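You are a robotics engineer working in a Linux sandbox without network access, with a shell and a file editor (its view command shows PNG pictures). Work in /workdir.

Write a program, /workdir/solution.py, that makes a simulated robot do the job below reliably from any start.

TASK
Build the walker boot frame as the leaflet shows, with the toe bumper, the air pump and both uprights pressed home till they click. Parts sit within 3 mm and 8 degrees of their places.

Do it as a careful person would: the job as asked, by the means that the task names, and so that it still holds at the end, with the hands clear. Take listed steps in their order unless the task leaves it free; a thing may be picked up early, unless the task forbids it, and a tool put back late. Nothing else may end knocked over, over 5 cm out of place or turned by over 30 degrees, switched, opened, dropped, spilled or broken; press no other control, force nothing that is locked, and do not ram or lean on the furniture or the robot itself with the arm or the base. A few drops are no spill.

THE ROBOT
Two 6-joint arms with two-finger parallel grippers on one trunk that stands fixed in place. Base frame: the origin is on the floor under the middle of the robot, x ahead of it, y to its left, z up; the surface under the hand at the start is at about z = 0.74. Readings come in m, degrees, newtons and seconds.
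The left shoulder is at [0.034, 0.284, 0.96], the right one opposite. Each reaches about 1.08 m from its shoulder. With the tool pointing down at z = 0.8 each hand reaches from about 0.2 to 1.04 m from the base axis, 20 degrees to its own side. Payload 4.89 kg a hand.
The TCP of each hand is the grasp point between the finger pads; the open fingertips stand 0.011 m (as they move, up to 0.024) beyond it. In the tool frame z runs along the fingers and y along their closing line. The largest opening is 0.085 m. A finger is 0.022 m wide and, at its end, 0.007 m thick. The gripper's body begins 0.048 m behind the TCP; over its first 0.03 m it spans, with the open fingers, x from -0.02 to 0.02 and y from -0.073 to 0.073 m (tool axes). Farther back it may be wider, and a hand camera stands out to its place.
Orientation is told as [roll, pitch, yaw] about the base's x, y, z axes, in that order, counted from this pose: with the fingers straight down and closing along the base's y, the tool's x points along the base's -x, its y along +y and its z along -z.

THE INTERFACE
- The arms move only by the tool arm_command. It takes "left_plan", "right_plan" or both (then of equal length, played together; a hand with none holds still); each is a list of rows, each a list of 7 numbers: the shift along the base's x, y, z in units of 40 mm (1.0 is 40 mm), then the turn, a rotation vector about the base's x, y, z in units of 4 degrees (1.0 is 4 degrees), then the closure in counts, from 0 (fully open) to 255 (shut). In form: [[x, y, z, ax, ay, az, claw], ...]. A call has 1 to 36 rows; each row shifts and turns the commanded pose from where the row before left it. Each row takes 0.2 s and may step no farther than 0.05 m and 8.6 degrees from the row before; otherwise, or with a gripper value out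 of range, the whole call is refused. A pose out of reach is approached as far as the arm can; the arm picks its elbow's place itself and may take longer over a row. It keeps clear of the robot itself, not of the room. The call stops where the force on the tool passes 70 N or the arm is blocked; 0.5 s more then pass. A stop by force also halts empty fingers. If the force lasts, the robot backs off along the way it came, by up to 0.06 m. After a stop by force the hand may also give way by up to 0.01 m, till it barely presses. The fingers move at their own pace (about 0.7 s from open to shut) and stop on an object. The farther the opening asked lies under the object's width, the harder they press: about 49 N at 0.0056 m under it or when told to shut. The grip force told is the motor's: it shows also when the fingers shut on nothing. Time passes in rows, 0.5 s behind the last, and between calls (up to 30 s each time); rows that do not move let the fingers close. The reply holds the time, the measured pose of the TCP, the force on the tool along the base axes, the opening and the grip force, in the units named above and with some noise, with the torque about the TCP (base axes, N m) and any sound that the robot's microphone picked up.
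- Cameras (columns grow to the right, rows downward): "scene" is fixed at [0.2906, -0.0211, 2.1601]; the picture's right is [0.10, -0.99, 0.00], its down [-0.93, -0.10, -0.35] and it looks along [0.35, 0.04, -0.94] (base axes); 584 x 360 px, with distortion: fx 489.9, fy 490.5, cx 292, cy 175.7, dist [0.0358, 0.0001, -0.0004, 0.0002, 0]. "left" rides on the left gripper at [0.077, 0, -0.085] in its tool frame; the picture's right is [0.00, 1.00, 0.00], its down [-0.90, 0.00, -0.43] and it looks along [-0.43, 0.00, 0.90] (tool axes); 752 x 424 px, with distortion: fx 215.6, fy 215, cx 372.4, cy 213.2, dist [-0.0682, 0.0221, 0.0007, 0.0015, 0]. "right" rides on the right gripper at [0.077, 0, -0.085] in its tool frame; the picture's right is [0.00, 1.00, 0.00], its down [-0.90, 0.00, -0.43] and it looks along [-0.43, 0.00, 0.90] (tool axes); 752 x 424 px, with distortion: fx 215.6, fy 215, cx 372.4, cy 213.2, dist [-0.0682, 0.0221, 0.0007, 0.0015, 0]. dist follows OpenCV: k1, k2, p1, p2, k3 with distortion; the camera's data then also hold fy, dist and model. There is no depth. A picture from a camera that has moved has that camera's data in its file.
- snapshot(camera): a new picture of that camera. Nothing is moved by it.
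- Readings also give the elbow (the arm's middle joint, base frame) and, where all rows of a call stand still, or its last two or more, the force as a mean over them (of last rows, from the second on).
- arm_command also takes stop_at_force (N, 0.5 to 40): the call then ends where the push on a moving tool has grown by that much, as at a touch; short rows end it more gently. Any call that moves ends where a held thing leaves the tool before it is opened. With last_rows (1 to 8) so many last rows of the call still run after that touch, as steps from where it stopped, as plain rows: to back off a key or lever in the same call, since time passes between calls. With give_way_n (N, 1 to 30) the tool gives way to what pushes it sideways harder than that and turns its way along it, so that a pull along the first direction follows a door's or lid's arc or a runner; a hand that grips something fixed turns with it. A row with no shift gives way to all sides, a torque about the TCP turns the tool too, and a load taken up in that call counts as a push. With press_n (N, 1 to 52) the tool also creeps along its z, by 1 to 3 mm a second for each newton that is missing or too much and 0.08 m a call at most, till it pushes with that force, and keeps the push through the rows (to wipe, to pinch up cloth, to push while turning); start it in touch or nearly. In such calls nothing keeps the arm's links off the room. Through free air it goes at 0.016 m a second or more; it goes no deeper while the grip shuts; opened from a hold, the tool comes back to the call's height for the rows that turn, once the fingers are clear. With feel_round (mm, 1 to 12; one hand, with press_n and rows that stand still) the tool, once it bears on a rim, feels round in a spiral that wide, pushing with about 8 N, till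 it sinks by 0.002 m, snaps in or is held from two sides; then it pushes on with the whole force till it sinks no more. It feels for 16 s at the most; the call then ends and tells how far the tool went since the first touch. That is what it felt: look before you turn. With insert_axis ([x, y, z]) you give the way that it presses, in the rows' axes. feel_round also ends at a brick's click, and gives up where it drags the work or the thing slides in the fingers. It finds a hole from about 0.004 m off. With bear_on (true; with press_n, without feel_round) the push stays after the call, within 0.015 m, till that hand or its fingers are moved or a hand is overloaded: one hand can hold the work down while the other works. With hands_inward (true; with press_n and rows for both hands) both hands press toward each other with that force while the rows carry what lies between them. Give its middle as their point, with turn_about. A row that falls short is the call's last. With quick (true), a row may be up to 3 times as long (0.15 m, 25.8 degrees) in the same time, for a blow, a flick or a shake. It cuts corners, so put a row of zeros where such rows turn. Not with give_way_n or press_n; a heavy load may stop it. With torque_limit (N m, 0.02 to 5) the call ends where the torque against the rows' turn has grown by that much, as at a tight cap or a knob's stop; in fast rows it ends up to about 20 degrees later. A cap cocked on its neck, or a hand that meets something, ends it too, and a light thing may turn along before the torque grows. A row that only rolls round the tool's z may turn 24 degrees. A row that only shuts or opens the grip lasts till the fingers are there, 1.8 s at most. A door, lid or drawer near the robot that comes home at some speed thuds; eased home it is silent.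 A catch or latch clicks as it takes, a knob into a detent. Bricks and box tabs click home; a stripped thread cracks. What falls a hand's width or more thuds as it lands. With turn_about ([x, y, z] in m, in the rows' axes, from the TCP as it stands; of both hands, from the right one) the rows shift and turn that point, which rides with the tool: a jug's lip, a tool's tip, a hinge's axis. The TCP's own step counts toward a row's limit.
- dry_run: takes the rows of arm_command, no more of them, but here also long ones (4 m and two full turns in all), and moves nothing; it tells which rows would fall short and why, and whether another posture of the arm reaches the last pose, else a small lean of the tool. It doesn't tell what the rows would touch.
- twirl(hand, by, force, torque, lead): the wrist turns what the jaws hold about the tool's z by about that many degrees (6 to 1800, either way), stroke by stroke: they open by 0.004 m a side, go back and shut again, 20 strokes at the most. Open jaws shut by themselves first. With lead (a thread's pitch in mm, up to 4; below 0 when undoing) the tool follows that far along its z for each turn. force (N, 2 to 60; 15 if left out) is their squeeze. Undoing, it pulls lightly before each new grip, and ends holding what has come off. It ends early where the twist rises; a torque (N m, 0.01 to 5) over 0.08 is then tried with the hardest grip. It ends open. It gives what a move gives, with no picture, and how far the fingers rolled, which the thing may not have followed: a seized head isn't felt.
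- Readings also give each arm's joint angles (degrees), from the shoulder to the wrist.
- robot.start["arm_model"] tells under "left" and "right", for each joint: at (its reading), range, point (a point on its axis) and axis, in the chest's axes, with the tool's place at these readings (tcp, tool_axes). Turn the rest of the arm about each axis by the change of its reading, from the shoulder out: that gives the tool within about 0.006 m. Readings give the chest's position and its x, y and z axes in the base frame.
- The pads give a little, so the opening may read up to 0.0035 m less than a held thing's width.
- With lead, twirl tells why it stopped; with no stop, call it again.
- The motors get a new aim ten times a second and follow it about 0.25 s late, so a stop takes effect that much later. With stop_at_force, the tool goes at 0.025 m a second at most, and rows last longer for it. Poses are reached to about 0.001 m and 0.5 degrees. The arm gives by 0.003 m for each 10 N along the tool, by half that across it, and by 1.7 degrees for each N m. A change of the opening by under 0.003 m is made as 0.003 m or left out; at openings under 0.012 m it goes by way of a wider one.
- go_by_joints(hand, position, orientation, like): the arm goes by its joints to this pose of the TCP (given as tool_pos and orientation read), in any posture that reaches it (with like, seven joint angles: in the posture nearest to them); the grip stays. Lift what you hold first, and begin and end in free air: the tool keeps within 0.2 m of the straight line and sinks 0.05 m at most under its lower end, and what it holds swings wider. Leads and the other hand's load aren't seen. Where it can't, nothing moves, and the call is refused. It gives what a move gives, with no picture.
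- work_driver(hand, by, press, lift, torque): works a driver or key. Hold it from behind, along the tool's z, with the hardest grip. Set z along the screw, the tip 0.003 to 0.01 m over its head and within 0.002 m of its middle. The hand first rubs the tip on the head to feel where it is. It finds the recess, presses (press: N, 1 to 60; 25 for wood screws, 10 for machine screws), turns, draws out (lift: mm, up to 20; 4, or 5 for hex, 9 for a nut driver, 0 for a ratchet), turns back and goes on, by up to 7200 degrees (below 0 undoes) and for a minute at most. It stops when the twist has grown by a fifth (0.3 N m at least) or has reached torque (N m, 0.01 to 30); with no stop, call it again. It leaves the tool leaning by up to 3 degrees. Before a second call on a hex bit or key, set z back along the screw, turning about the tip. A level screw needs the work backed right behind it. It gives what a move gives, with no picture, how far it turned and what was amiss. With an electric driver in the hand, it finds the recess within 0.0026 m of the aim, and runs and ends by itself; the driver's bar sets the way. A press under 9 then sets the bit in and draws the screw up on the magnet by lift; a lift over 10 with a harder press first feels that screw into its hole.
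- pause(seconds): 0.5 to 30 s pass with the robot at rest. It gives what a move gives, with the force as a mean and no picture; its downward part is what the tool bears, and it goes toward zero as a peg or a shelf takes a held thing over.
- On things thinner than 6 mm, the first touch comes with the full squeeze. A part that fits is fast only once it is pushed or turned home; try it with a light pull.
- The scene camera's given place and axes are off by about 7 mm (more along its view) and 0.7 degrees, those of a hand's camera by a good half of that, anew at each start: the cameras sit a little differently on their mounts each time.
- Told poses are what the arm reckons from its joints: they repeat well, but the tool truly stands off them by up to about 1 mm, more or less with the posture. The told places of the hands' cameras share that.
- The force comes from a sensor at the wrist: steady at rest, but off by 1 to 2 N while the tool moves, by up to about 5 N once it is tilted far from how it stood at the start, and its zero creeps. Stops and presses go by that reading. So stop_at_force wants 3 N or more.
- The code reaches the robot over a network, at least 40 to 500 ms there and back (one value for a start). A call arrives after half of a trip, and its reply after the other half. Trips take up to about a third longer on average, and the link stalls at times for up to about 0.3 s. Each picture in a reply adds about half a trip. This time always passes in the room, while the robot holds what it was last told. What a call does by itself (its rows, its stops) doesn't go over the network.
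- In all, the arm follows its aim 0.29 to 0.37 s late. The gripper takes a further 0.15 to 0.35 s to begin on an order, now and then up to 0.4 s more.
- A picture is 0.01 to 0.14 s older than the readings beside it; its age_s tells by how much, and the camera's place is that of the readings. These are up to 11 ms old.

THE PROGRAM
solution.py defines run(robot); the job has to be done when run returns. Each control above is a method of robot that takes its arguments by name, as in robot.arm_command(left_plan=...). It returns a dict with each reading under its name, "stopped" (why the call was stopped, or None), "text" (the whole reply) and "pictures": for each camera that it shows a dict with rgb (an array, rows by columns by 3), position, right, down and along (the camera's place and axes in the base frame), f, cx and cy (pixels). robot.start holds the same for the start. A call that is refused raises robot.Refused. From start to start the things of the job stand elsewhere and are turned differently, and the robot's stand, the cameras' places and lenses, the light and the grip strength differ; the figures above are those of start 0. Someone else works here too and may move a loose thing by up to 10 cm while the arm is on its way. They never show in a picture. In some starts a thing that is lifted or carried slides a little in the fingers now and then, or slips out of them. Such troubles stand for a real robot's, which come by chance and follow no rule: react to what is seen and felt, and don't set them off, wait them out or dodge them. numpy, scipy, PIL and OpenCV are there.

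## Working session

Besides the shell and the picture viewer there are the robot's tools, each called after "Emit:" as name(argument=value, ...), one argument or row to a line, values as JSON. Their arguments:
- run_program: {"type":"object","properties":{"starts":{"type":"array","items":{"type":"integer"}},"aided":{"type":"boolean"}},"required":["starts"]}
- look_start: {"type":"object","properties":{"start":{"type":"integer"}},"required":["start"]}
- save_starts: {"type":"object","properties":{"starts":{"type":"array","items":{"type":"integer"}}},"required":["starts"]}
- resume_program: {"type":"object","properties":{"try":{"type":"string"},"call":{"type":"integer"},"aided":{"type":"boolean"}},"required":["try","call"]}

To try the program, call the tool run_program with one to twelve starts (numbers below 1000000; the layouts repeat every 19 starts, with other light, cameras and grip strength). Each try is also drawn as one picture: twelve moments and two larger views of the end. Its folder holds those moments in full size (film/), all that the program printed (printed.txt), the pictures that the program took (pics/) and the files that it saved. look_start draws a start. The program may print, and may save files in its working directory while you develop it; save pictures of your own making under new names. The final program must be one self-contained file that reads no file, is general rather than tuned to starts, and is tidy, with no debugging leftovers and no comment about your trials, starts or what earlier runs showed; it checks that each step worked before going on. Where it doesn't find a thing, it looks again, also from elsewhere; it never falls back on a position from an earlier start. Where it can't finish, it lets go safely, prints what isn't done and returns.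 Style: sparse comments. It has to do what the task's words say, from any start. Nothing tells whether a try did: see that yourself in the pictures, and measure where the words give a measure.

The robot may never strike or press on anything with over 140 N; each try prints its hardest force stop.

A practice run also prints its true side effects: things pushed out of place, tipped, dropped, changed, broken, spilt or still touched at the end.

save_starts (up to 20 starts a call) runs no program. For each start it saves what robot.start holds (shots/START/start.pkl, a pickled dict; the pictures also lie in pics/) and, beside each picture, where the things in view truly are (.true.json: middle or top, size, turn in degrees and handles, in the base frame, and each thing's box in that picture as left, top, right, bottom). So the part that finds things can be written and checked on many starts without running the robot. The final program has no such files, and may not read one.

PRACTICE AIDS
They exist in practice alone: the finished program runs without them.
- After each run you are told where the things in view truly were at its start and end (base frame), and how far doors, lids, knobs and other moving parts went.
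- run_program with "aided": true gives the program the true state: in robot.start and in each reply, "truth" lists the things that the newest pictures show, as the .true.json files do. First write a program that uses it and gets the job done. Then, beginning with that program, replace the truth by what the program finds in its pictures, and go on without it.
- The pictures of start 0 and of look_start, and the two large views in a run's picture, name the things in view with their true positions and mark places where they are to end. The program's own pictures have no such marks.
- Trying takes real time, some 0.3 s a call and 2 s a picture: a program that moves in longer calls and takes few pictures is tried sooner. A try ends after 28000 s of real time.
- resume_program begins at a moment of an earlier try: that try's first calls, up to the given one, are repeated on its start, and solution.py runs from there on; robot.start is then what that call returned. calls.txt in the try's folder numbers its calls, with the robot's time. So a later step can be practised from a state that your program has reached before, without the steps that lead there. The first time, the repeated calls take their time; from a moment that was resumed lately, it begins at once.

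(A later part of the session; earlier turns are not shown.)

```bash
cd /workdir && wc -l src/*.py && cat src/g_handling.py
```

```text
  114 src/a_geom.py
  176 src/b_shapes.py
  336 src/c_vision.py
  226 src/d_arm.py
  132 src/e_parts.py
  246 src/f_scene.py
  180 src/g_handling.py
  334 src/h_job.py
 1744 total
# ---------------------------------------------------------------- taking, carrying and putting down

IN_HAND = (1.5, 1, 0.8, 0.4, 1.5, 0.6, 0.02)
HEADINGS = (-90, -110, -70, -135, 90, 70, 110, 45, 180, 0)


class Handler(Scene):

    def fits(self, arm, pose, hold, margin, part, rise=50):
        """Whether the arm can come down to the pose and keep 'margin' from the things beside its fingers."""
        if pose[2, 2] > -0.45 or abs(pose[2, 1]) > 0.6 or norm(pose[:3, 3] - 300 * pose[:3, 2] - arm.pivots[0]) > 1000:
            return False
        under, beside, up = self.ground(part), self.upstanding(part), approach(pose)

        def clear(boxes):
            return gap(boxes, under, 0) > -1 and gap(boxes, beside, margin + 1) > margin

        if not all(clear(shift(*height * up) @ pose @ gripper_boxes(hold.open)) for height in (0, 20)):
            return False
        joints = arm.solve(pose)
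        return joints is not None and arm.solve(shift(*rise * up) @ pose) is not None \
            and clear(arm.body(joints, hold.open, loaded=False))

    def fitting_holds(self, part):
        """The arms and holds with which the part can be brought down to its seat."""
        seat = self.shell.pose @ part.seat
        lift = part.entry if part in self.foams else 0
        return [(arm, hold) for hold in part.holds for arm in self.arms
                if self.fits(arm, shift(z=lift) @ seat @ hold.tool, hold, 1, part, rise=part.entry - lift + 32)]

    def can_take(self, arm, pose, hold, margin, part):
        """Whether the arm can come down to the part and has it in sight on the way."""
        tool, points = pose @ hold.tool, carry(pose, part.shape.points)
        eyes = (carry(tool, MOUNT[:3, 3]) + height * approach(tool) for height in (50, 12))
        return self.fits(arm, tool, hold, margin, part) \
            and all(hidden(eye, points, self.upstanding(part)).mean() < 0.5 for eye in eyes)

    def way_to_take(self, part, pose, options, margin):
        for (arm, hold), alike in itertools.product(options, part.alike):
            if self.can_take(arm, pose @ alike, hold, margin, part):
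                return arm, hold, pose @ alike
        return None

    def places(self, part):
        """Free poses in which the part could be put down."""
        shape, board, everything = part.shape, self.board, self.boxes(part)
        sites = [carry(board.pose, (x, 0, 8)) for x in (-10, 15, -35)]
        for x, y in itertools.product((690, 800), (60, -410)):
            sites.append(max(grid([[x, y], [x + 110, y + 420]], 30, TABLE).reshape(-1, 3),
                             key=lambda site: gap(shift(*site)[None], everything, 90) - 0.02 * abs(site[1])))
        poses = []
        for side, site, yaw in itertools.product(part.sides, sites, HEADINGS):
            pose = turn(Z, yaw) @ side @ shift(*-shape.middle)
            poses.append(shift(*site - carry(pose, shape.points)[:, 2].min() * Z) @ pose)
        poses += [twin.home for twin in self.steps if twin.shape is shape]
        others = self.boxes(part, board)
        return [pose for pose in poses if gap(pose @ shape.boxes, others) > 20
                and gap(shift(z=4) @ pose @ shape.boxes, board.pose @ board.shape.boxes) > 0]

    def relay(self, part, options):
        """Moves the part a step toward lying where and how it can be taken for fitting. Says whether it could."""
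        places = self.places(part)
        ways = sorted(itertools.product(part.spares, [part.pose @ alike for alike in part.alike], self.arms),
                      key=lambda way: round((way[1] @ way[0].tool)[2, 2] + 0.25 * way[0].rank, 1))
        for _ in range(3):
            goals = [place for place in places if self.way_to_take(part, place, options, 6)]
            for margin, (hold, pose, arm) in itertools.product((6, 1.5), ways):
                if self.can_take(arm, pose, hold, margin, part):
                    for place in goals:
                        if self.fits(arm, place @ hold.tool, hold, 6, part):
                            self.pick(arm, part, hold, pose)
                            self.put_down(arm, place)
                            return True
            options = [(arm, hold) for arm, hold in itertools.product(self.arms, part.spares) if hold.rank == 0
                       and any(self.fits(arm, place @ hold.tool, hold, 6, part) for place in goals)]
        return False

    def make_room(self, part):
        """Moves away a loose part that lies close by. Says whether it could."""
        return any(gap(other.pose @ other.shape.boxes, part.pose @ part.shape.boxes) < 20
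                   and self.relay(other, self.fitting_holds(other)) for other in self.loose() if other is not part)

    def fetch(self, part):
        """Takes the part with a hold that suits its seat. Returns the arm that holds it."""
        for arm in self.arms:
            if arm.held is part:
                return arm
        options = self.fitting_holds(part)
        if not options:
            raise Trouble(f"the seat of the {part.name} is out of reach")
        for _ in range(5):
            way = self.way_to_take(part, part.pose, options, 6) or self.way_to_take(part, part.pose, options, 2.5)
            if way:
                self.pick(way[0], part, *way[1:])
                return way[0]
            if not self.relay(part, options) and not self.make_room(part):
                break
        raise Trouble(f"there is no way to take the {part.name}")

    def carried(self):
        return [arm.tool @ arm.held.grip @ arm.held.shape.boxes for arm in self.arms if arm.held]

    def refit(self, part, views, spread=CLOSELY, pivot=None, least=0.42):
        blockers = np.concatenate([self.boxes(part, self.board), *self.carried()])
        fit = adjust(Fit(part.shape, part.settled(), spread, blockers, pivot), views)
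        if fit.support < least or fit.latest < 0.7 * least:
            raise Trouble(f"the {part.name} is not where it was")
        part.pose = fit.pose

    def holding(self, arm, view=None):
        """Foam hardly keeps the fingers apart, so it is known by their force and by its colour."""
        part = arm.held
        if part in self.foams:
            return view is None or arm.reading("grasp_force") > 0.6 \
                or view.tinge(part.shape, view.tool @ part.grip, ()) > 0.5
        return arm.opening > part.hold.shut + 1.5

    def check_grip(self, arm, view):
        """Measures how the part sits in the fingers. Says whether the picture showed that."""
        part = arm.held
        if not self.holding(arm, view):
            raise Trouble(f"the {part.name} is not in the fingers")
        squash = min(1.0, arm.opening / part.soft) if part.soft and part.hold.width > 35 else 1.0
        fit = Fit(part.shape, view.tool @ part.grip, IN_HAND, self.boxes(), view.tool @ shift(z=12), squash)
        fit = follow(fit, view)
        if fit.support > 0.25:
            part.grip = inv(view.tool) @ fit.pose
        return fit.support > 0.25

    def pick(self, arm, part, hold, pose):
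        self.focus = part
        part.rest, part.pose = part.rest @ inv(part.pose) @ pose, pose
        self.park(self.other(arm))
        arm.claw = counts(hold.open)
        up = approach(pose @ hold.tool)
        self.travel(arm, shift(*50 * up) @ pose @ hold.tool)
        views = [self.look(arm)]
        self.refit(part, views, LOOSELY)
        arm.move(shift(*12 * up) @ part.settled() @ hold.tool, stop_at_force=5)
        views.append(self.look(arm))
        self.refit(part, views)
        arm.move(part.pose @ hold.tool, stop_at_force=5)
        miss = inv(arm.tool) @ part.pose @ hold.tool
        if norm(miss[:3, 3]) > 4:
            raise Trouble(f"something is in the way of the {part.name}")
        arm.jaws(hold.shut)
        part.grip, part.hold, arm.held = shift(miss[0, 3], 0, miss[2, 3]) @ inv(hold.tool), hold, part
        if arm.opening > hold.width + 3.5:
            self.release(arm, hold.open)
            raise Trouble(f"the {part.name} does not lie as it seemed")
        if part is not self.shell:
            off = part.middle - carry(self.shell.pose @ part.seat, part.shape.middle)
            arm.step(max(25, (part.entry + 20 - off[2]) * (norm(off[:2]) < 15)) * Z)
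            self.check_grip(arm, self.look(arm))

    def release(self, arm, opening):
        part = arm.held
        part.pose, part.grip, arm.held = arm.tool @ part.grip, None, None
        arm.jaws(opening)

    def put_down(self, arm, place):
        part = arm.held
        self.park(self.other(arm))
        self.travel(arm, shift(z=25) @ place @ inv(part.grip))
        self.check_grip(arm, self.look(arm))
        arm.move(shift(z=20) @ place @ inv(part.grip), stop_at_force=5)
        arm.move(shift(z=-3) @ place @ inv(part.grip), stop_at_force=3.5)
        self.release(arm, part.hold.open)
        part.rest = place
        arm.step(45 * Z)

    def lay_aside(self, arm):
        part = arm.held
        options = self.fitting_holds(part)
        places = [place for place in self.places(part) if self.fits(arm, place @ inv(part.grip), part.hold, 6, part)]
        if not places:
            raise Trouble(f"there is no place for the {part.name}")
        self.put_down(arm, next((place for place in places if self.way_to_take(part, place, options, 6)), places[0]))
```

```bash
cd /workdir && cat src/e_parts.py && cat drop.txt full.txt dev.sh build.sh
```

```text
# ---------------------------------------------------------------- how each part is handled

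class Hold:
    """A way to grip a part: the tool's pose in the part's frame, from that of the fingertips, and the openings."""

    def __init__(self, tips, width, spare=6.0, squeeze=8.0, rank=0):
        self.tool, self.rank = tips @ shift(z=-fingertip(width)), rank
        self.width, self.open, self.shut = width, min(width + 2 * spare, FULL_OPEN), width - squeeze


def tips_over(x, y, z, side, lean):
    """The pose of the fingertips that has their lower corner at the height z."""
    return hand_pose((x, y, z + 11 * abs(np.sin(np.radians(lean)))), side, lean)


def pinches(shape, lines, squeeze=8.0, clear=2.3):
    """Grips from all round each line (point, direction, width) that stay clear of what the part may lie on."""
    holds = []
    for (rank, spare, short), (at, axis, width) in itertools.product(((0, 6, 0), (1, 3.5, 0), (2, 3.5, 5)), lines):
        for angle, across in itertools.product(range(0, 360, 15), (axis, -axis)):
            along = carry(turn(axis, angle), np.roll(axis, 1))
            room = shape.size / 2 + np.sign(along) * (shape.middle - at) - clear - 11 * np.sqrt(abs(1 - along ** 2))
            depth = min(14, *(room / np.maximum(abs(along), 0.6))[abs(along) > 0.6]) - short
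            tips = frame(np.c_[np.cross(across, along), across, along], at + depth * along)
            hold = Hold(tips, width, spare, squeeze, rank)
            if short < shape.size.min() / 3 and gap(hold.tool @ gripper_boxes(hold.open + 6), shape.boxes) > 0:
                holds.append(hold)
    return holds


class Part:
    """A thing on the table. It has a pose where it lies, a grip while it is held, and a seat on the shell.

    holds      grips from which it can be fitted, the best first
    spares     further grips, good for moving it elsewhere or turning it over
    alike      turns that leave it looking the same
    sides      turns that bring it onto another side on which it can rest
    entry      the height over its seat at which it meets the shell
    play       how far it may be off, along and across the shell, and still go in
    shoulder   the height over its seat of a step that it has to pass
    clicks     whether it is pressed home
    steady_at  where on the shell the other hand holds that down meanwhile, and from which side
    soft       the width under which it squashes in a grip"""

    def __init__(self, name, shape, seat=None, level=0.0, holds=(), spares=(), alike=(), sides=(), entry=0.0,
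                 play=(0.5, 0.5), shoulder=None, clicks=False, steady_at=None, soft=0.0):
        self.name, self.shape, self.seat, self.holds, self.spares = name, shape, seat, holds, spares
        self.alike, self.sides = [np.eye(4), *alike], [np.eye(4), *sides]
        self.entry, self.play, self.shoulder = entry, play, shoulder
        self.clicks, self.steady_at, self.soft = clicks, steady_at, soft
        self.rest = shift(z=TABLE + level)
        self.pose = self.home = self.last_seen = self.grip = self.hold = None
        self.slant = np.eye(4)
        self.placed = False

    @property
    def seated_tool(self):
        """The pose in the shell's frame at which the tool has brought the held part to its seat."""
        return self.seat @ self.slant @ inv(self.grip)

    @property
    def middle(self):
        return carry(self.pose, self.shape.middle)

    def around(self, distance):
        return self.middle[:2] + [[-distance], [distance]]

    def settled(self):
        """Its pose, freed of any rise or tilt against the way it rests."""
        spin = self.pose[:3, :3] @ self.rest[:3, :3].T
        lying = turn(Z, heading([spin[0, 0] + spin[1, 1], spin[1, 0] - spin[0, 1]])) @ self.rest
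        return shift(*(self.middle - carry(lying, self.shape.middle))[:2]) @ lying


def foam(name, shape, bottom, xs, width, level=0.0):
    """Foam is held lightly, as its holes narrow in a grip."""
    holds = [Hold(tips_over(xs[0], 0, 2.2, 180, lean), width, 5, 5.5) for lean in (0, 7, 14)]
    spares = pinches(shape, [(np.array([x, 0, 4.5]), Y, width) for x in xs], 7)
    return Part(name, shape, shift(PEG_X, 0, bottom), level, holds, spares, entry=PEG_TOP - bottom, play=(0.8, 0.8),
                soft=58.3)


def insole():
    return foam("insole", insole_shape(), INSIDE, [97], 58.7, level=18)


def wedges():
    kinds = [("green", 119.1, [88, 50]), ("yellow", 92.2, [50, 30]), ("red", 66.1, [26])]
    return [foam(f"{colour} wedge", wedge_shape(colour, end), INSIDE + 8 + 9 * k, xs, 58)
            for k, (colour, end, xs) in enumerate(kinds)]


def pump():
    shape = pump_shape()
    holds = [Hold(hand_pose((0, 0, 20), side, lean) @ shift(z=12), 36, 9)
             for lean in (15, 25, 35, 45) for side in (180, 210)]
    return Part("pump", shape, shift(NIPPLE_X, 0, BOSS_TOP), holds=holds, spares=pinches(shape, [(18 * Z, Y, 36)], 8, 4),
                alike=[turn(Z, angle) for angle in range(15, 360, 15)], sides=[turn(Y, 107)],
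                entry=NIPPLE_TOP - BOSS_TOP, play=(0.6, 0.6), clicks=True, steady_at=(42, 0, INSIDE + 8, 0), soft=37.3)


def bumper():
    shape = bumper_shape()
    holds = [Hold(tips_over(0, 0, 12, -90, lean), 30.4) for lean in (10, 20, 30, 40)]
    return Part("bumper", shape, shift(TONGUE_X + 3.5, 0, INSIDE), holds=holds,
                spares=pinches(shape, [(shape.middle, X, 30.4), (shape.middle, Z, 36)]), entry=TONGUE_TOP - INSIDE,
                clicks=True, steady_at=(SOCKET_X, -SOCKET_Y, SOCKET_TOP, 180))


def on_uprights(name, shape, seat, **details):
    return [Part(f"{side} {name}", shape, shift(SOCKET_X, y, SOCKET_FOOT) @ seat, **details)
            for side, y in (("far", SOCKET_Y), ("near", -SOCKET_Y))]


def uprights():
    shape = upright_shape()
    holds = [Hold(tips_over(x, 0, -11, 180, lean), 38) for lean in (-45, -37, -29) for x in (115, 130)]
    spares = pinches(shape, [(x * X, Y, width) for x, width in ((108, 38), (132, 38), (68, 44))], clear=1.4)
    return on_uprights("upright", shape, frame(np.c_[Z, -X, -Y]), level=21, holds=holds, spares=spares,
                       alike=[turn(X, 180)], entry=SOCKET_TOP - SOCKET_FOOT, play=(2.5, 0.45), clicks=True)


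def sleeves(name, shape, step, shoulder=None, through=True):
    """Guides and tips are taken from the heel's side, so that the upright passes between the fingers."""
    holds = [Hold(tips_over(x, 0, 2.5, 180, lean), 16) for lean in (40, 46, 34) for x in (-2, -9)]
    widths = shape.size + [0.6, 0.4, 0]
    spares = pinches(shape, [(shape.middle, np.eye(3)[k], widths[k]) for k in (1, 0, 2)], clear=3)
    alike = [shape.turned(axis, 180) for axis in (Z, X, Y)[:3 if through else 1]]
    return on_uprights(name, shape, shift(z=step), holds=holds, spares=spares, alike=alike, sides=[turn(X, 90)],
                       entry=215 - step, play=(2.5, 0.45), shoulder=shoulder)


import random
ARMED=[None]
_send=lib.Arm.send
def send(self,strides,**o):
    if ARMED[0] and self.held is ARMED[0][0] and len(strides)>3 and np.abs(strides).sum()>60 and not o:
        if ARMED[0][2]>0: ARMED[0][2]-=1
        else:
            k=max(1,int(ARMED[0][1]*len(strides))); ARMED[0]=None; c=self.claw
            _send(self,strides[:k]); log('!! DROP at',pp(self.tool@self.held.grip))
            self.claw=counts(self.held.hold.open+6); _send(self,np.zeros((3,6))); self.claw=c; _send(self,np.zeros((3,6)))
            return 'the held thing left the tool'
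    return _send(self,strides,**o)
lib.Arm.send=send
def go(j):
    lib.print=lambda *a: log('!!',*a)
    random.seed(int(j.reply['left_tool_pos'][0]*1e4)+SEED)
    try:
        if not j.surveyed:
            j.take_stock(); j.persist(j.draw_shell,j.shell); save(j,'shell')
        for p in j.steps:
            if p.placed: continue
            if WHICH(p): ARMED[0]=[p,random.uniform(.05,.98),int(p in j.sleeves[2:] and random.random()<.6)]
            j.persist(j.fit_part,p); j.shell.shape.colour+=' '+p.shape.colour; save(j,p.name)
            if p.name==LAST: return
    except Trouble as e: log('!! STOPPED',e); print('STOPPED',e); save(j,'')
    log('END'); j.finish(); print('missing',[p.name for p in j.steps if not p.placed])
def go(j):
    lib.print=lambda *a: log('!!',*a)
    try:
        j.take_stock(); save(j,'stock')
        j.persist(j.draw_shell,j.shell); save(j,'shell')
        for p in j.steps:
            j.persist(j.fit_part,p); j.shell.shape.colour+=' '+p.shape.colour; save(j,p.name)
    except Trouble as e: log('!! STOPPED',e); print('STOPPED',e); save(j,'')
    log('END'); j.finish(); print('missing',[p.name for p in j.steps if not p.placed])
#!/bin/bash
# usage: dev.sh  (body of def go(j) on stdin)
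cd /workdir; cat src/[a-z]_*.py > lib.py; python -m py_compile lib.py
{ echo "import sys; sys.path.insert(0,'/workdir')"; echo "from harness import *"; cat; echo; echo "def run(robot): session(robot,getattr(lib,'Job',Scene),go)"; } > solution.py; python -m py_compile solution.py
#!/bin/bash
# usage: build.sh [tail.py]
cd /workdir; cat src/[a-z]_*.py > lib.py; cat lib.py $@ > solution.py; python -m py_compile solution.py
```

```bash
cd /workdir && cat src/h_job.py
```

```text
# ---------------------------------------------------------------- the work

AT_SEAT = (1.5, 1.5, 0.4, 0.1, 0.1, 0.4)


class Job(Handler):

    def workable(self, pose, margin):
        """Whether every step could be done with the shell at this pose."""
        actual, todo = self.shell.pose, [part for part in self.steps if not part.placed]
        self.shell.pose = pose
        try:
            for part in todo:
                options = self.fitting_holds(part)
                if not options or part in self.uprights and not self.way_to_take(part, part.home, options, margin):
                    return False
                arm, hold = options[0]
                if part.steady_at and self.steadying_pose(arm, part, pose @ part.seat @ hold.tool) is None:
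                    return False
                part.placed = True
            return True
        finally:
            self.shell.pose = actual
            for part in todo:
                part.placed = False

    def shell_place(self):
        """A pose for the shell in which the arms reach all its seats, and to which the way is free."""
        shell, others = self.shell, self.boxes(self.shell, *self.fitted())
        start = shell.settled()
        offsets = itertools.product(range(-20, 21, 10), range(-60, 61, 15), (0, 4, -4))
        poses = [shift(895 + x, 80 + y, TABLE) @ turn(Z, -78 + yaw)
                 for x, y, yaw in sorted(offsets, key=lambda by: norm(np.multiply(by, (1, 0.5, 3))))]
        for (margin, brush), pose in itertools.product(((8, 0), (4, 0), (3, 30)), poses):
            rooms = [gap(stepped(start, share * stride(start, pose)) @ shell.shape.boxes, others)
                     for share in np.linspace(0, 1, 7)]
            if rooms[-1] > margin and min(rooms) + brush > min(margin, rooms[0] - 1) and self.workable(pose, margin):
                return pose
        raise Trouble("there is no place for the shell")

    def draw_shell(self, shell):
        """Draws the shell by its near socket to where the arms can work on it."""
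        arm, goal = self.left, self.shell_place()
        if max(np.divide(apart(shell.pose, goal), (5, 2))) < 1:
            return
        if self.uprights[1].placed:
            raise Trouble("the shell cannot be taken hold of")
        hold = Hold(hand_pose((SOCKET_X, -SOCKET_Y, 73), 180), 18.9, spare=10)
        self.pick(arm, shell, hold, shell.pose)
        arm.step(3 * Z)
        arm.move(shift(z=3) @ goal @ inv(shell.grip), pace=12)
        arm.step(-3 * Z)
        self.release(arm, hold.open)
        arm.step(55 * Z)
        self.refit(shell, [self.look(arm)], LOOSELY)
        if not self.workable(shell.pose, 2.5):
            raise Trouble("the shell has not come to its place")

    def steadying_pose(self, arm, part, tool):
        """Where the other hand can hold the shell down while this one works at the given pose."""
        helper, (*point, end) = self.other(arm), part.steady_at
        busy = np.concatenate([arm.body(arm.solve(shift(z=z) @ tool), 55) for z in (0, part.entry + 30)])
        for lean, side in itertools.product((0, 10, 20, 30, 40), (0, 30) if end else (0, -30, -60, -90)):
            pose = self.shell.pose @ Hold(tips_over(*point, end + side, lean), 0).tool
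            joints = helper.solve(pose)
            if joints is not None and helper.solve(shift(z=25) @ pose) is not None:
                body = helper.body(joints, 0)
                if gap(body, busy) > 15 and gap(shift(z=4) @ body, self.boxes(part)) > 1:
                    return pose
        return None

    def steady(self, arm, part):
        """The other hand comes to rest on the shell, so that this does not rock while the part is pressed in."""
        tool = self.shell.pose @ part.seated_tool
        reached = all(arm.solve(shift(z=z) @ tool) is not None for z in (0, part.entry + 30))
        pose = self.steadying_pose(arm, part, tool) if reached else None
        if pose is None:
            raise Trouble("no hand can hold the shell down")
        self.touch(self.other(arm), pose)
        self.other(arm).bear(12)

    def touch(self, arm, pose, opening=0, rise=25):
        arm.claw = counts(opening)
        self.travel(arm, shift(z=rise) @ pose)
        arm.tare()
        arm.move(shift(z=-6) @ pose, stop_at_force=4)

    def post(self, part):
        return self.uprights[int(part.seat[1, 3] < 0)]

    def fit_post(self, part, view, spread):
        """How the upright under the part stands off its reckoned pose, as a fit."""
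        post = self.post(part)
        stand = self.where(post)
        blockers = np.concatenate([self.boxes(post), *self.carried()])
        return adjust(Fit(post.shape, stand, spread, blockers, stand @ shift(x=200)), [view])

    def hover(self, part, height):
        return shift(z=part.entry + height) @ self.shell.pose @ part.seated_tool

    def choose_slant(self, arm, part):
        """Foam that droops in the fingers is left as slanted as the arm's reach needs it."""
        for angle in (0, -2, -4, -6, -8) if part in self.foams else ():
            part.slant = shift(15) @ turn(Y, angle) @ shift(-15)
            if arm.solve(self.hover(part, 36)) is not None:
                return

    def aim(self, arm, part):
        """Hovers over the seat and measures it and the held part in the same pictures. Returns the seat's pose."""
        views = []
        for height in (32, 13 if part in self.sleeves else 7):
            arm.move(self.hover(part, height), stop_at_force=8)
            views.append(self.look(arm))
            if not self.check_grip(arm, views[-1]) or max(np.divide(apart(inv(part.grip), part.hold.tool), 15)) > 1:
                raise Trouble(f"the {part.name} sits badly in the fingers")
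            self.refit(self.shell, views, AT_SEAT, self.shell.pose @ part.seat, 0.28)
        seat = self.shell.pose @ part.seat
        if part in self.sleeves:
            self.aim_from_aside(arm, part)
            fit = self.fit_post(part, views[-1], (0.1, 0.1, 0.7, 0.03, 0.2, 0.03))
            seat = fit.pose @ inv(fit.first) @ seat
        return seat

    def aim_from_aside(self, arm, part):
        """The holding hand sees an upright edge on; the other one sees how the part stands along its width."""
        top, facing = carry(self.where(self.post(part)), 215 * X), heading(-self.shell.pose[:3, 1])
        stances = [(facing + side, lean) for side in (20, 35, 5) for lean in (35, 25, 45)]
        view = self.look_at(self.other(arm), top, [240], stances)
        if view is None:
            return
        view.fingers = np.concatenate([view.tool @ finger_boxes(self.other(arm).opening),
                                       arm.tool @ finger_boxes(arm.opening)])
        post = self.fit_post(part, view, (2, 2, 1, 0.03, 0.03, 0.4))
        seen = post.pose @ inv(post.first) @ arm.tool
        fit = follow(Fit(part.shape, seen @ part.grip, (2, 0.05, 2, 0.03, 1, 0.03), self.boxes(), seen), view)
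        if min(post.support, fit.support) > 0.5:
            part.grip = inv(seen) @ fit.pose

    def slide_in(self, arm, part, seat):
        """Lowers the held part to its seat. Returns the height over the seat at which it stops."""
        shell = seat @ inv(part.seat)

        def tool(offset, z):
            return shell @ shift(*offset, z) @ part.seated_tool

        def place():
            return (arm.tool[:3, 3] - tool((0, 0), 0)[:3, 3]) @ shell[:3, :3]

        def go(offset, z):
            arm.move(tool(offset, z), stop_at_force=8 if part.clicks else 3.5)
            if not self.holding(arm):
                raise Trouble(f"the {part.name} is not in the fingers")

        def feel_past(level, play, doubt):
            """Where the part catches on an edge, tries the likeliest offset that is not yet ruled out."""
            offsets = grid([[-3, -3], [3.05, 3.05]], 0.1, 0)[..., :2]
            chance = np.exp(-norm(offsets / doubt, axis=2))
            for _ in range(16):
                odds = cv2.GaussianBlur(chance, (0, 0), 3)
                offset = offsets[np.unravel_index(odds.argmax(), odds.shape)]
                go(offset, level + 3)
                go(offset, level - 9)
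                if place()[2] < level - 3.5:
                    return offset
                chance[(abs(offsets - place()[:2]) < play).all(2)] *= 0.07
            raise Trouble(f"the {part.name} does not go on")

        arm.tare()
        offset = feel_past(part.entry, part.play, 0.8)
        if part.shoulder:
            offset = feel_past(part.shoulder, (0.45, 9), (0.7, 0.01))
        go(offset, -3)
        return place()[2]

    def press_home(self, arm, due, helper=None):
        """Presses harder and harder until the clicks are as many as are due. Says whether they came."""
        for _ in range(16):
            if self.clicks >= due or arm.force[2] > 54:
                break
            if helper:
                helper.bear(np.clip(arm.force[2] + 10, 28, 50))
            arm.lean_on(arm.force[2] + 10)
        arm.bear(0)
        return self.clicks >= due

    def secure(self, first, due):
        """Presses the uprights home again after one has come out of its catch."""
        for post in sorted(set(self.uprights) & set(self.fitted()), key=lambda post: post is not first):
            top = carry(self.where(post), (215 + 4 * self.sleeves[self.uprights.index(post) - 2].placed) * X)
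            poses = [Hold(tips_over(*top, heading(-self.shell.pose[:3, 1]), lean), 0).tool for lean in (0, 10, 20, 30)]
            for arm, pose in itertools.product(self.arms, poses):
                if self.clicks < due and all(arm.solve(shift(z=z) @ pose) is not None for z in (0, 25)):
                    self.park(self.other(arm))
                    self.touch(arm, pose)
                    self.press_home(arm, due)
                    arm.step(25 * Z)
                    break
        if self.clicks < due:
            print("An upright was pressed again, but no click was heard.")
        self.clicks = due

    def pat_down(self, arm, part):
        """Presses foam down on both sides of the pegs."""
        pose = self.where(part) @ Hold(tips_over(15, 0, part.shape.size[2], 180, 7), 18).tool
        self.touch(arm, pose, 18, part.entry + 10)
        arm.bear(7)
        arm.step(45 * Z)

    def seated(self, part, views, within=3.2):
        seat, blockers = self.shell.pose @ part.seat, self.boxes(part)
        fit = adjust(Fit(part.shape, seat, (0.7, 0.7, 3, 0.7, 1.5, 1), blockers), views)
        coloured = part in self.uprights or max(view.tinge(part.shape, fit.pose, blockers) for view in views) > 0
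        return coloured and fit.support > 0.45 and norm(fit.change[:3]) < within and norm(fit.change[3:6]) < 5

    def fit_part(self, part):
        arm = self.fetch(part)
        helper = self.other(arm) if part.steady_at else None
        self.choose_slant(arm, part)
        self.travel(arm, self.hover(part, 32))
        if helper:
            self.steady(arm, part)
        seat, due = self.aim(arm, part), self.clicks_due(part)
        try:
            height = self.slide_in(arm, part, seat)
            if height > (5 if part in self.sleeves else 18) or part.clicks and not self.press_home(arm, due, helper):
                raise Trouble(f"the {part.name} does not go home")
        except Trouble:
            arm.step((self.hover(part, 5)[2, 3] - arm.tool[2, 3]) * Z, 20)
            raise
        self.release(arm, part.hold.width + 4 if part in self.foams else part.hold.open)
        part.placed = True
        arm.step(-45 * arm.tool[:3, 2])
        if helper:
            helper.step(50 * Z)
        if part in self.foams and not self.seated(part, [self.look(arm)], 2):
            self.pat_down(arm, part)
        elif part in self.foams or part.clicks:
            return
        if not self.seated(part, [self.look(arm)]):
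            part.placed = False
            raise Trouble(f"the {part.name} is not in its seat")

    def clicks_due(self, *parts):
        return sum(part.clicks for part in {*self.fitted(), *parts})

    def check_shell(self):
        shell = self.shell
        try:
            self.refit(shell, [view for _, view, _ in itertools.islice(self.overviews(shell.middle), 1)], LOOSELY)
        except Trouble:
            self.locate(shell, shell.middle)

    def recover(self, again):
        """Lifts the hands clear and finds out how things stand. After a second failure a held part is taken anew."""
        part, before = self.focus, self.shell.pose
        for arm in self.arms:
            if not self.parked(arm):
                arm.step(30 * Z)
        holder = next((arm for arm in self.arms if arm.held), None)
        kept = holder and self.holding(holder, self.look(holder))
        if kept and not again:
            return
        if kept:
            self.lay_aside(holder)
        elif holder:
            self.release(holder, part.hold.open)
        if not kept and part is not self.shell and not part.placed:
            if part.pose is not None:
                part.last_seen, part.pose = part.middle, None
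            self.check_shell()
            self.retrieve(part)
        else:
            self.check_shell()
        if part is not self.shell and max(np.divide(apart(before, self.shell.pose), (10, 4))) > 1 \
                and not self.workable(self.shell.pose, 2.5):
            self.draw_shell(self.shell)

    def retrieve(self, part):
        """Finds a part that was lost from sight. It may have fallen into its seat."""
        seat = self.shell.pose @ part.seat
        middle = carry(seat, part.shape.middle)
        if norm((part.last_seen - middle)[:2]) < 40 and part is next(step for step in self.steps if not step.placed):
            views = self.look_around(self.nearest_arm(middle), part, middle)
            if views and self.seated(part, views):
                part.pose = part.rest = seat
                part.placed = not part.clicks or self.clicks >= self.clicks_due(part)
                return
        self.search(part, part.last_seen)

    def persist(self, step, part):
        self.focus = part
        for attempt in range(7):
            try:
                if attempt:
                    self.recover(attempt > 1)
                if not part.placed:
                    step(part)
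                if self.clicks < self.clicks_due():
                    self.secure(self.post(part), self.clicks_due())
                return
            except Trouble as trouble:
                print(f"Trouble: {trouble}.")
        raise Trouble(f"the {part.name} could not be put in its place")

    def build(self):
        self.take_stock()
        self.persist(self.draw_shell, self.shell)
        for part in self.steps:
            self.persist(self.fit_part, part)
            self.shell.shape.colour += " " + part.shape.colour

    def finish(self):
        """Puts down what is still held and takes the hands away."""
        for arm in sorted(self.arms, key=lambda arm: not arm.held):
            try:
                if arm.held:
                    self.lay_aside(arm)
                self.park(arm)
            except Trouble:
                if arm.held:
                    arm.step((TABLE + 20 - arm.tool[2, 3]) * Z, stop_at_force=4)
                    self.release(arm, arm.held.hold.open)
                arm.step(80 * Z)


def run(robot):
    job = Job(robot)
    try:
        job.build()
    except Trouble as trouble:
        print(f"Stopped: {trouble}.")
    job.finish()
    missing = [part.name for part in job.steps if not part.placed]
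    print(f"Not fitted: {', '.join(missing)}." if missing else "The walker boot frame is built.")
```

```bash
cd /workdir && cat src/f_scene.py
```

```text
# ---------------------------------------------------------------- keeping track of the things

ROOM = [box((600, 1300), (-700, 700), (600, TABLE)), box((1115, 1300), (380, 700), (600, 870)),
        box((1240, 1300), (-700, 700), (600, 1300))]
UNSEEN = [box((600, 1300), (-700, 700), (600, 840)), box((1060, 1300), (-700, 700), (600, 1000))]
SURVEY = {"left": [(790, 410), (960, 300), (900, 70), (730, 150)], "right": [(770, -310), (940, -260), (760, -80)]}
FARTHER = [(1040, 140), (1020, -60), (680, 480), (680, -440), (1030, 480), (1000, -440)]
PARK = {"left": hand_pose((560, 480, 1000), 180), "right": hand_pose((560, -480, 1000), 180)}
OVERHEAD = [(180, lean) for lean in (0, 10, 20, 30, 40)]
AROUND = list(itertools.product(range(0, 360, 30), range(-45, 31, 15)))
ROUGHLY, LOOSELY, CLOSELY = (5, 5, 4, 0.5, 0.5, 5), (4, 4, 0.8, 0.2, 0.2, 4), (1.5, 1.5, 0.6, 0.15, 0.15, 1.5)


class Scene:
    """The robot and what it knows of the table."""

    def __init__(self, robot):
        self.robot, self.reply = robot, robot.start
        self.left, self.right = self.arms = Arm(self, "left"), Arm(self, "right")
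        self.shell = Part("shell", shell_shape())
        self.leaflet = Part("leaflet", leaflet_shape())
        self.board = Part("board", board_shape())
        self.insole, self.pump, self.bumper, self.uprights = insole(), pump(), bumper(), uprights()
        self.foams = [self.insole, *wedges()]
        self.sleeves = (sleeves("wide guide", guide_shape("black", 75, 39.2), 85, shoulder=65)
                        + sleeves("narrow guide", guide_shape("blue", 69, 33.2), 150)
                        + sleeves("tip", tip_shape(), 199, through=False))
        self.steps = [*self.foams, self.pump, self.bumper, *self.uprights, *self.sleeves]
        self.parts = [self.shell, self.leaflet, *self.steps, self.board]
        self.surveyed = False
        self.focus = None
        self.clicks = 0

    def other(self, arm):
        return self.right if arm is self.left else self.left

    def where(self, part):
        return self.shell.pose @ part.seat if part.placed else part.pose

    def fitted(self):
        return [part for part in self.steps if part.placed]

    def loose(self):
        return [part for part in self.steps if part.pose is not None and part.grip is None and not part.placed]

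    def boxes(self, *without):
        """Boxes round the things that are known and not held."""
        return self.boxes_of(part for part in self.parts if part not in without)

    def boxes_of(self, parts):
        known = [part for part in parts if part.placed or part.pose is not None and part.grip is None]
        return np.concatenate([np.empty((0, 4, 4))] + [self.where(part) @ part.shape.boxes for part in known])

    def ground(self, part):
        """Boxes round the flat things on which the part may lie."""
        flats = [flat for flat in (self.board, *self.foams) if flat is not part]
        return np.concatenate([ROOM[:1], self.boxes_of(flats), self.shell.pose @ self.shell.shape.boxes[:1]])

    def upstanding(self, part):
        """Boxes round all else that is about the part."""
        return np.concatenate([ROOM[1:], self.boxes(part, self.board, self.shell, *self.foams),
                               self.shell.pose @ self.shell.shape.boxes[1:]])

    def obstacles(self, arm):
        other = self.other(arm)
        return np.concatenate([ROOM + UNSEEN * (not self.surveyed), self.boxes(), other.body(other.joints)])

    def travel(self, arm, goal):
        arm.travel(goal, self.obstacles(arm))

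    def parked(self, arm):
        return apart(arm.tool, PARK[arm.name])[0] < 5

    def park(self, arm):
        if not self.parked(arm):
            self.travel(arm, PARK[arm.name])

    def look(self, arm):
        """A picture in which the other arm counts as blocking the sight."""
        view, other = arm.look(), self.other(arm)
        view.fingers = np.concatenate([view.fingers, other.body(other.joints)])
        return view

    def stands(self, arm, target, distances, stances):
        """The free poses of the tool from which its camera is aimed at the target."""
        obstacles = self.obstacles(arm)
        for distance, (side, lean) in itertools.product(distances, stances):
            goal = viewpoint(target, distance, side, lean)
            joints = arm.solve(goal)
            if joints is not None and gap(arm.body(joints), obstacles) > 12:
                yield goal

    def look_from(self, arm, goals):
        """A view from the first of these poses to which there is a way, or None."""
        obstacles = self.obstacles(arm)
        for goal in goals:
            if arm.route(goal, obstacles):
                arm.travel(goal, obstacles)
                return self.look(arm)
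        return None

    def look_at(self, arm, target, distances=(300,), stances=OVERHEAD):
        return self.look_from(arm, self.stands(arm, target, distances, stances))

    def nearest_arm(self, place):
        """The arm nearest to the place, with its fingers open and the other one out of its way."""
        arm = min(self.arms, key=lambda arm: norm(arm.pivots[0, :2] - place[:2]))
        self.park(self.other(arm))
        arm.claw = counts(60)
        return arm

    def look_around(self, arm, part, target):
        """Views of the part at the target, with nothing in between and from directions far apart."""
        points, blockers = target + 0.4 * part.shape.size.min() * np.vstack([np.eye(3), -np.eye(3)]), self.upstanding(part)
        views = []

        def merit(goal):
            eye = carry(goal, MOUNT[:3, 3])
            novelty = min([0.5] + [norm(unit(eye - target) - unit(view.eye - target)) for view in views])
            return novelty - hidden(eye, points, blockers, 10).mean() - norm(eye - target) / 900 \
                - apart(arm.tool, goal)[1] / 1500

        goals = list(self.stands(arm, target, (190, 250, 320), AROUND))
        for _ in range(4):
            views += filter(None, [self.look_from(arm, sorted(goals, key=merit, reverse=True)[:8])])
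        return views

    def overviews(self, near):
        """Views from above a place, then from all over the table."""
        near = np.clip(near[:2], *WORKTOP)
        for place in [near, *sorted([*SURVEY["left"], *SURVEY["right"], *FARTHER], key=lambda p: norm(p - near))]:
            place = np.array([*place, TABLE])
            arm = self.nearest_arm(place)
            view = self.look_at(arm, place, (300, 380, 440))
            if view:
                yield arm, view, place

    def find(self, part, views, corners=WORKTOP, spread=LOOSELY):
        """Searches the views for the part, resting as it did, and notes its pose. Says whether it was there."""
        aboard = self.fitted() if part is self.shell else []
        taken = self.boxes(*self.parts) if part is self.board else self.boxes(part, self.board, *aboard)
        best, least = None, 1.05 if part in (self.leaflet, self.board) else 1.2
        for view in views:
            for score, pose in spot(view, part.shape, part.rest, taken, corners)[:3]:
                if score + 1 > least:
                    fit = adjust(Fit(part.shape, pose, spread, taken), [view])
                    merit = (score + fit.support) * min(1, 0.7 + fit.seen / 100)
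                    if merit > least and gap(fit.pose @ part.shape.boxes, taken) > -4:
                        best, least = fit.pose, merit
        if best is not None:
            part.pose = best
        return best is not None

    def locate(self, part, near):
        for _, view, place in self.overviews(near):
            if self.find(part, [view], place[:2] + [[-220], [220]]):
                return view
        raise Trouble(f"the {part.name} was not found")

    def refresh(self, view):
        """Follows the loose parts in the view that have been moved."""
        for part in self.loose():
            blockers = self.boxes(part, self.board)
            if norm(part.middle - view.eye) < 450 and view.open_to(part.middle[None], blockers)[0]:
                fit = adjust(Fit(part.shape, part.pose, CLOSELY, blockers), [view])
                if fit.seen > 25 and fit.support < 0.4:
                    self.find(part, [view], part.around(130))

    def work_out(self, part, views, eye, place):
        """How a part lies that the eye saw in front of the place, as a fit."""
        shape, blockers = part.shape, self.boxes(self.board)
        half = 110 + 0.8 * shape.size.max()
        shadows = [Shadow(view, shape, self.upstanding(part), place, half, half / 130) for view in views]
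        poses = [pose @ flip for pose in outlined(shape, shadows, eye, place)
                 for flip in (np.eye(4), *(shape.turned(axis, 180) for axis in (X, Y, Z)))]
        fit = max((adjust(Fit(shape, pose, (3, 3, 3, 6, 6, 6), blockers), views) for pose in poses),
                  key=lambda fit: fit.seen * (fit.support - 0.4))
        pose = max((fit.pose @ alike for alike in part.alike), key=lambda pose: pose[2, 2])
        pose = shift(*carry(pose, shape.middle)) @ turn(Z, heading(pose[:3, 0])) @ shift(*-shape.middle)
        level = adjust(Fit(shape, pose, (2, 2, 2, 0.05, 0.05, 2), blockers), views)
        return level if level.support > fit.support - 0.05 else fit

    def search(self, part, near):
        """Looks for a part that may have fallen and lie anyhow."""
        part.pose, tried = None, []
        for arm, view, middle in self.overviews(near):
            self.refresh(view)
            for place in Shadow(view, part.shape, self.upstanding(part), middle, 260, 2).peaks(3):
                if sum(norm(place - other) < 30 for other in tried) > 1:
                    continue
                tried.append(place)
                views = [view, *self.look_around(arm, part, place + 25 * unit(view.eye - place))]
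                fit = self.work_out(part, views, view.eye, place)
                tinge = np.mean([view.tinge(part.shape, fit.pose, fit.blockers) for view in views])
                if len(views) > 1 and fit.seen > 50 and fit.support > 0.5 and tinge > 0 \
                        and gap(fit.pose @ part.shape.boxes, self.boxes(self.board, self.shell, *self.uprights)) > -5:
                    part.pose = part.rest = fit.pose
                    return
        raise Trouble(f"the {part.name} was not found")

    def calibrate(self, arm):
        """Finds the camera's errors by viewing the insole from all round."""
        shape, target = self.insole.shape, self.insole.middle
        guesses = {}
        for side, lean, distance in [(180, 20, 190), (100, 0, 250), (60, -25, 170), (0, -30, 200), (-80, 0, 170),
                                     (-120, 20, 230)]:
            view = self.look_at(arm, target, [distance], [(side, lean), (side + 20, lean), (side, lean - 15)])
            if view and self.find(self.insole, [view], self.insole.around(30), ROUGHLY):
                guesses[view] = self.insole.pose
        if len(guesses) < 4:
            return False
        fit = Fit(shape, self.insole.settled(), (8, 8, 0.7, 0.2, 0.2, 3), self.boxes(*self.parts))
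        adjust(fit, list(guesses), (2, 3, 1.5, 1.5), arm.lens, guesses)
        self.insole.pose = fit.pose
        return fit.support > 0.75

    def take_stock(self):
        views = []
        for arm in self.arms:
            self.park(self.other(arm))
            views += filter(None, [self.look_at(arm, np.array([*place, TABLE])) for place in SURVEY[arm.name]])
        for part in self.parts:
            if not self.find(part, views, spread=ROUGHLY):
                views.append(self.locate(part, WORKTOP.mean(0)))
            part.pose = part.settled()
        self.surveyed = True
        for arm in self.arms[::-1]:
            for _ in range(3):
                self.park(self.other(arm))
                if self.calibrate(arm):
                    break
                arm.lens.errors = np.zeros(10)
                self.locate(self.insole, self.insole.middle)
            else:
                raise Trouble(f"the {arm.name} camera could not be checked against the insole")
        board = self.board
        for part in self.parts:
            if part not in (self.insole, board):
                self.find(part, views, part.around(25))
            part.pose = part.home = part.settled()
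        fit = Fit(board.shape, board.pose, (8, 8, 0.1, 0.02, 0.02, 2), self.boxes(board))
        board.pose = adjust(fit, views, (8, 5, 3, 1.5)).pose
        if board.pose[:3, 0] @ (self.insole.middle - board.middle) < 0:
            board.pose = board.pose @ turn(Z, 180)
```

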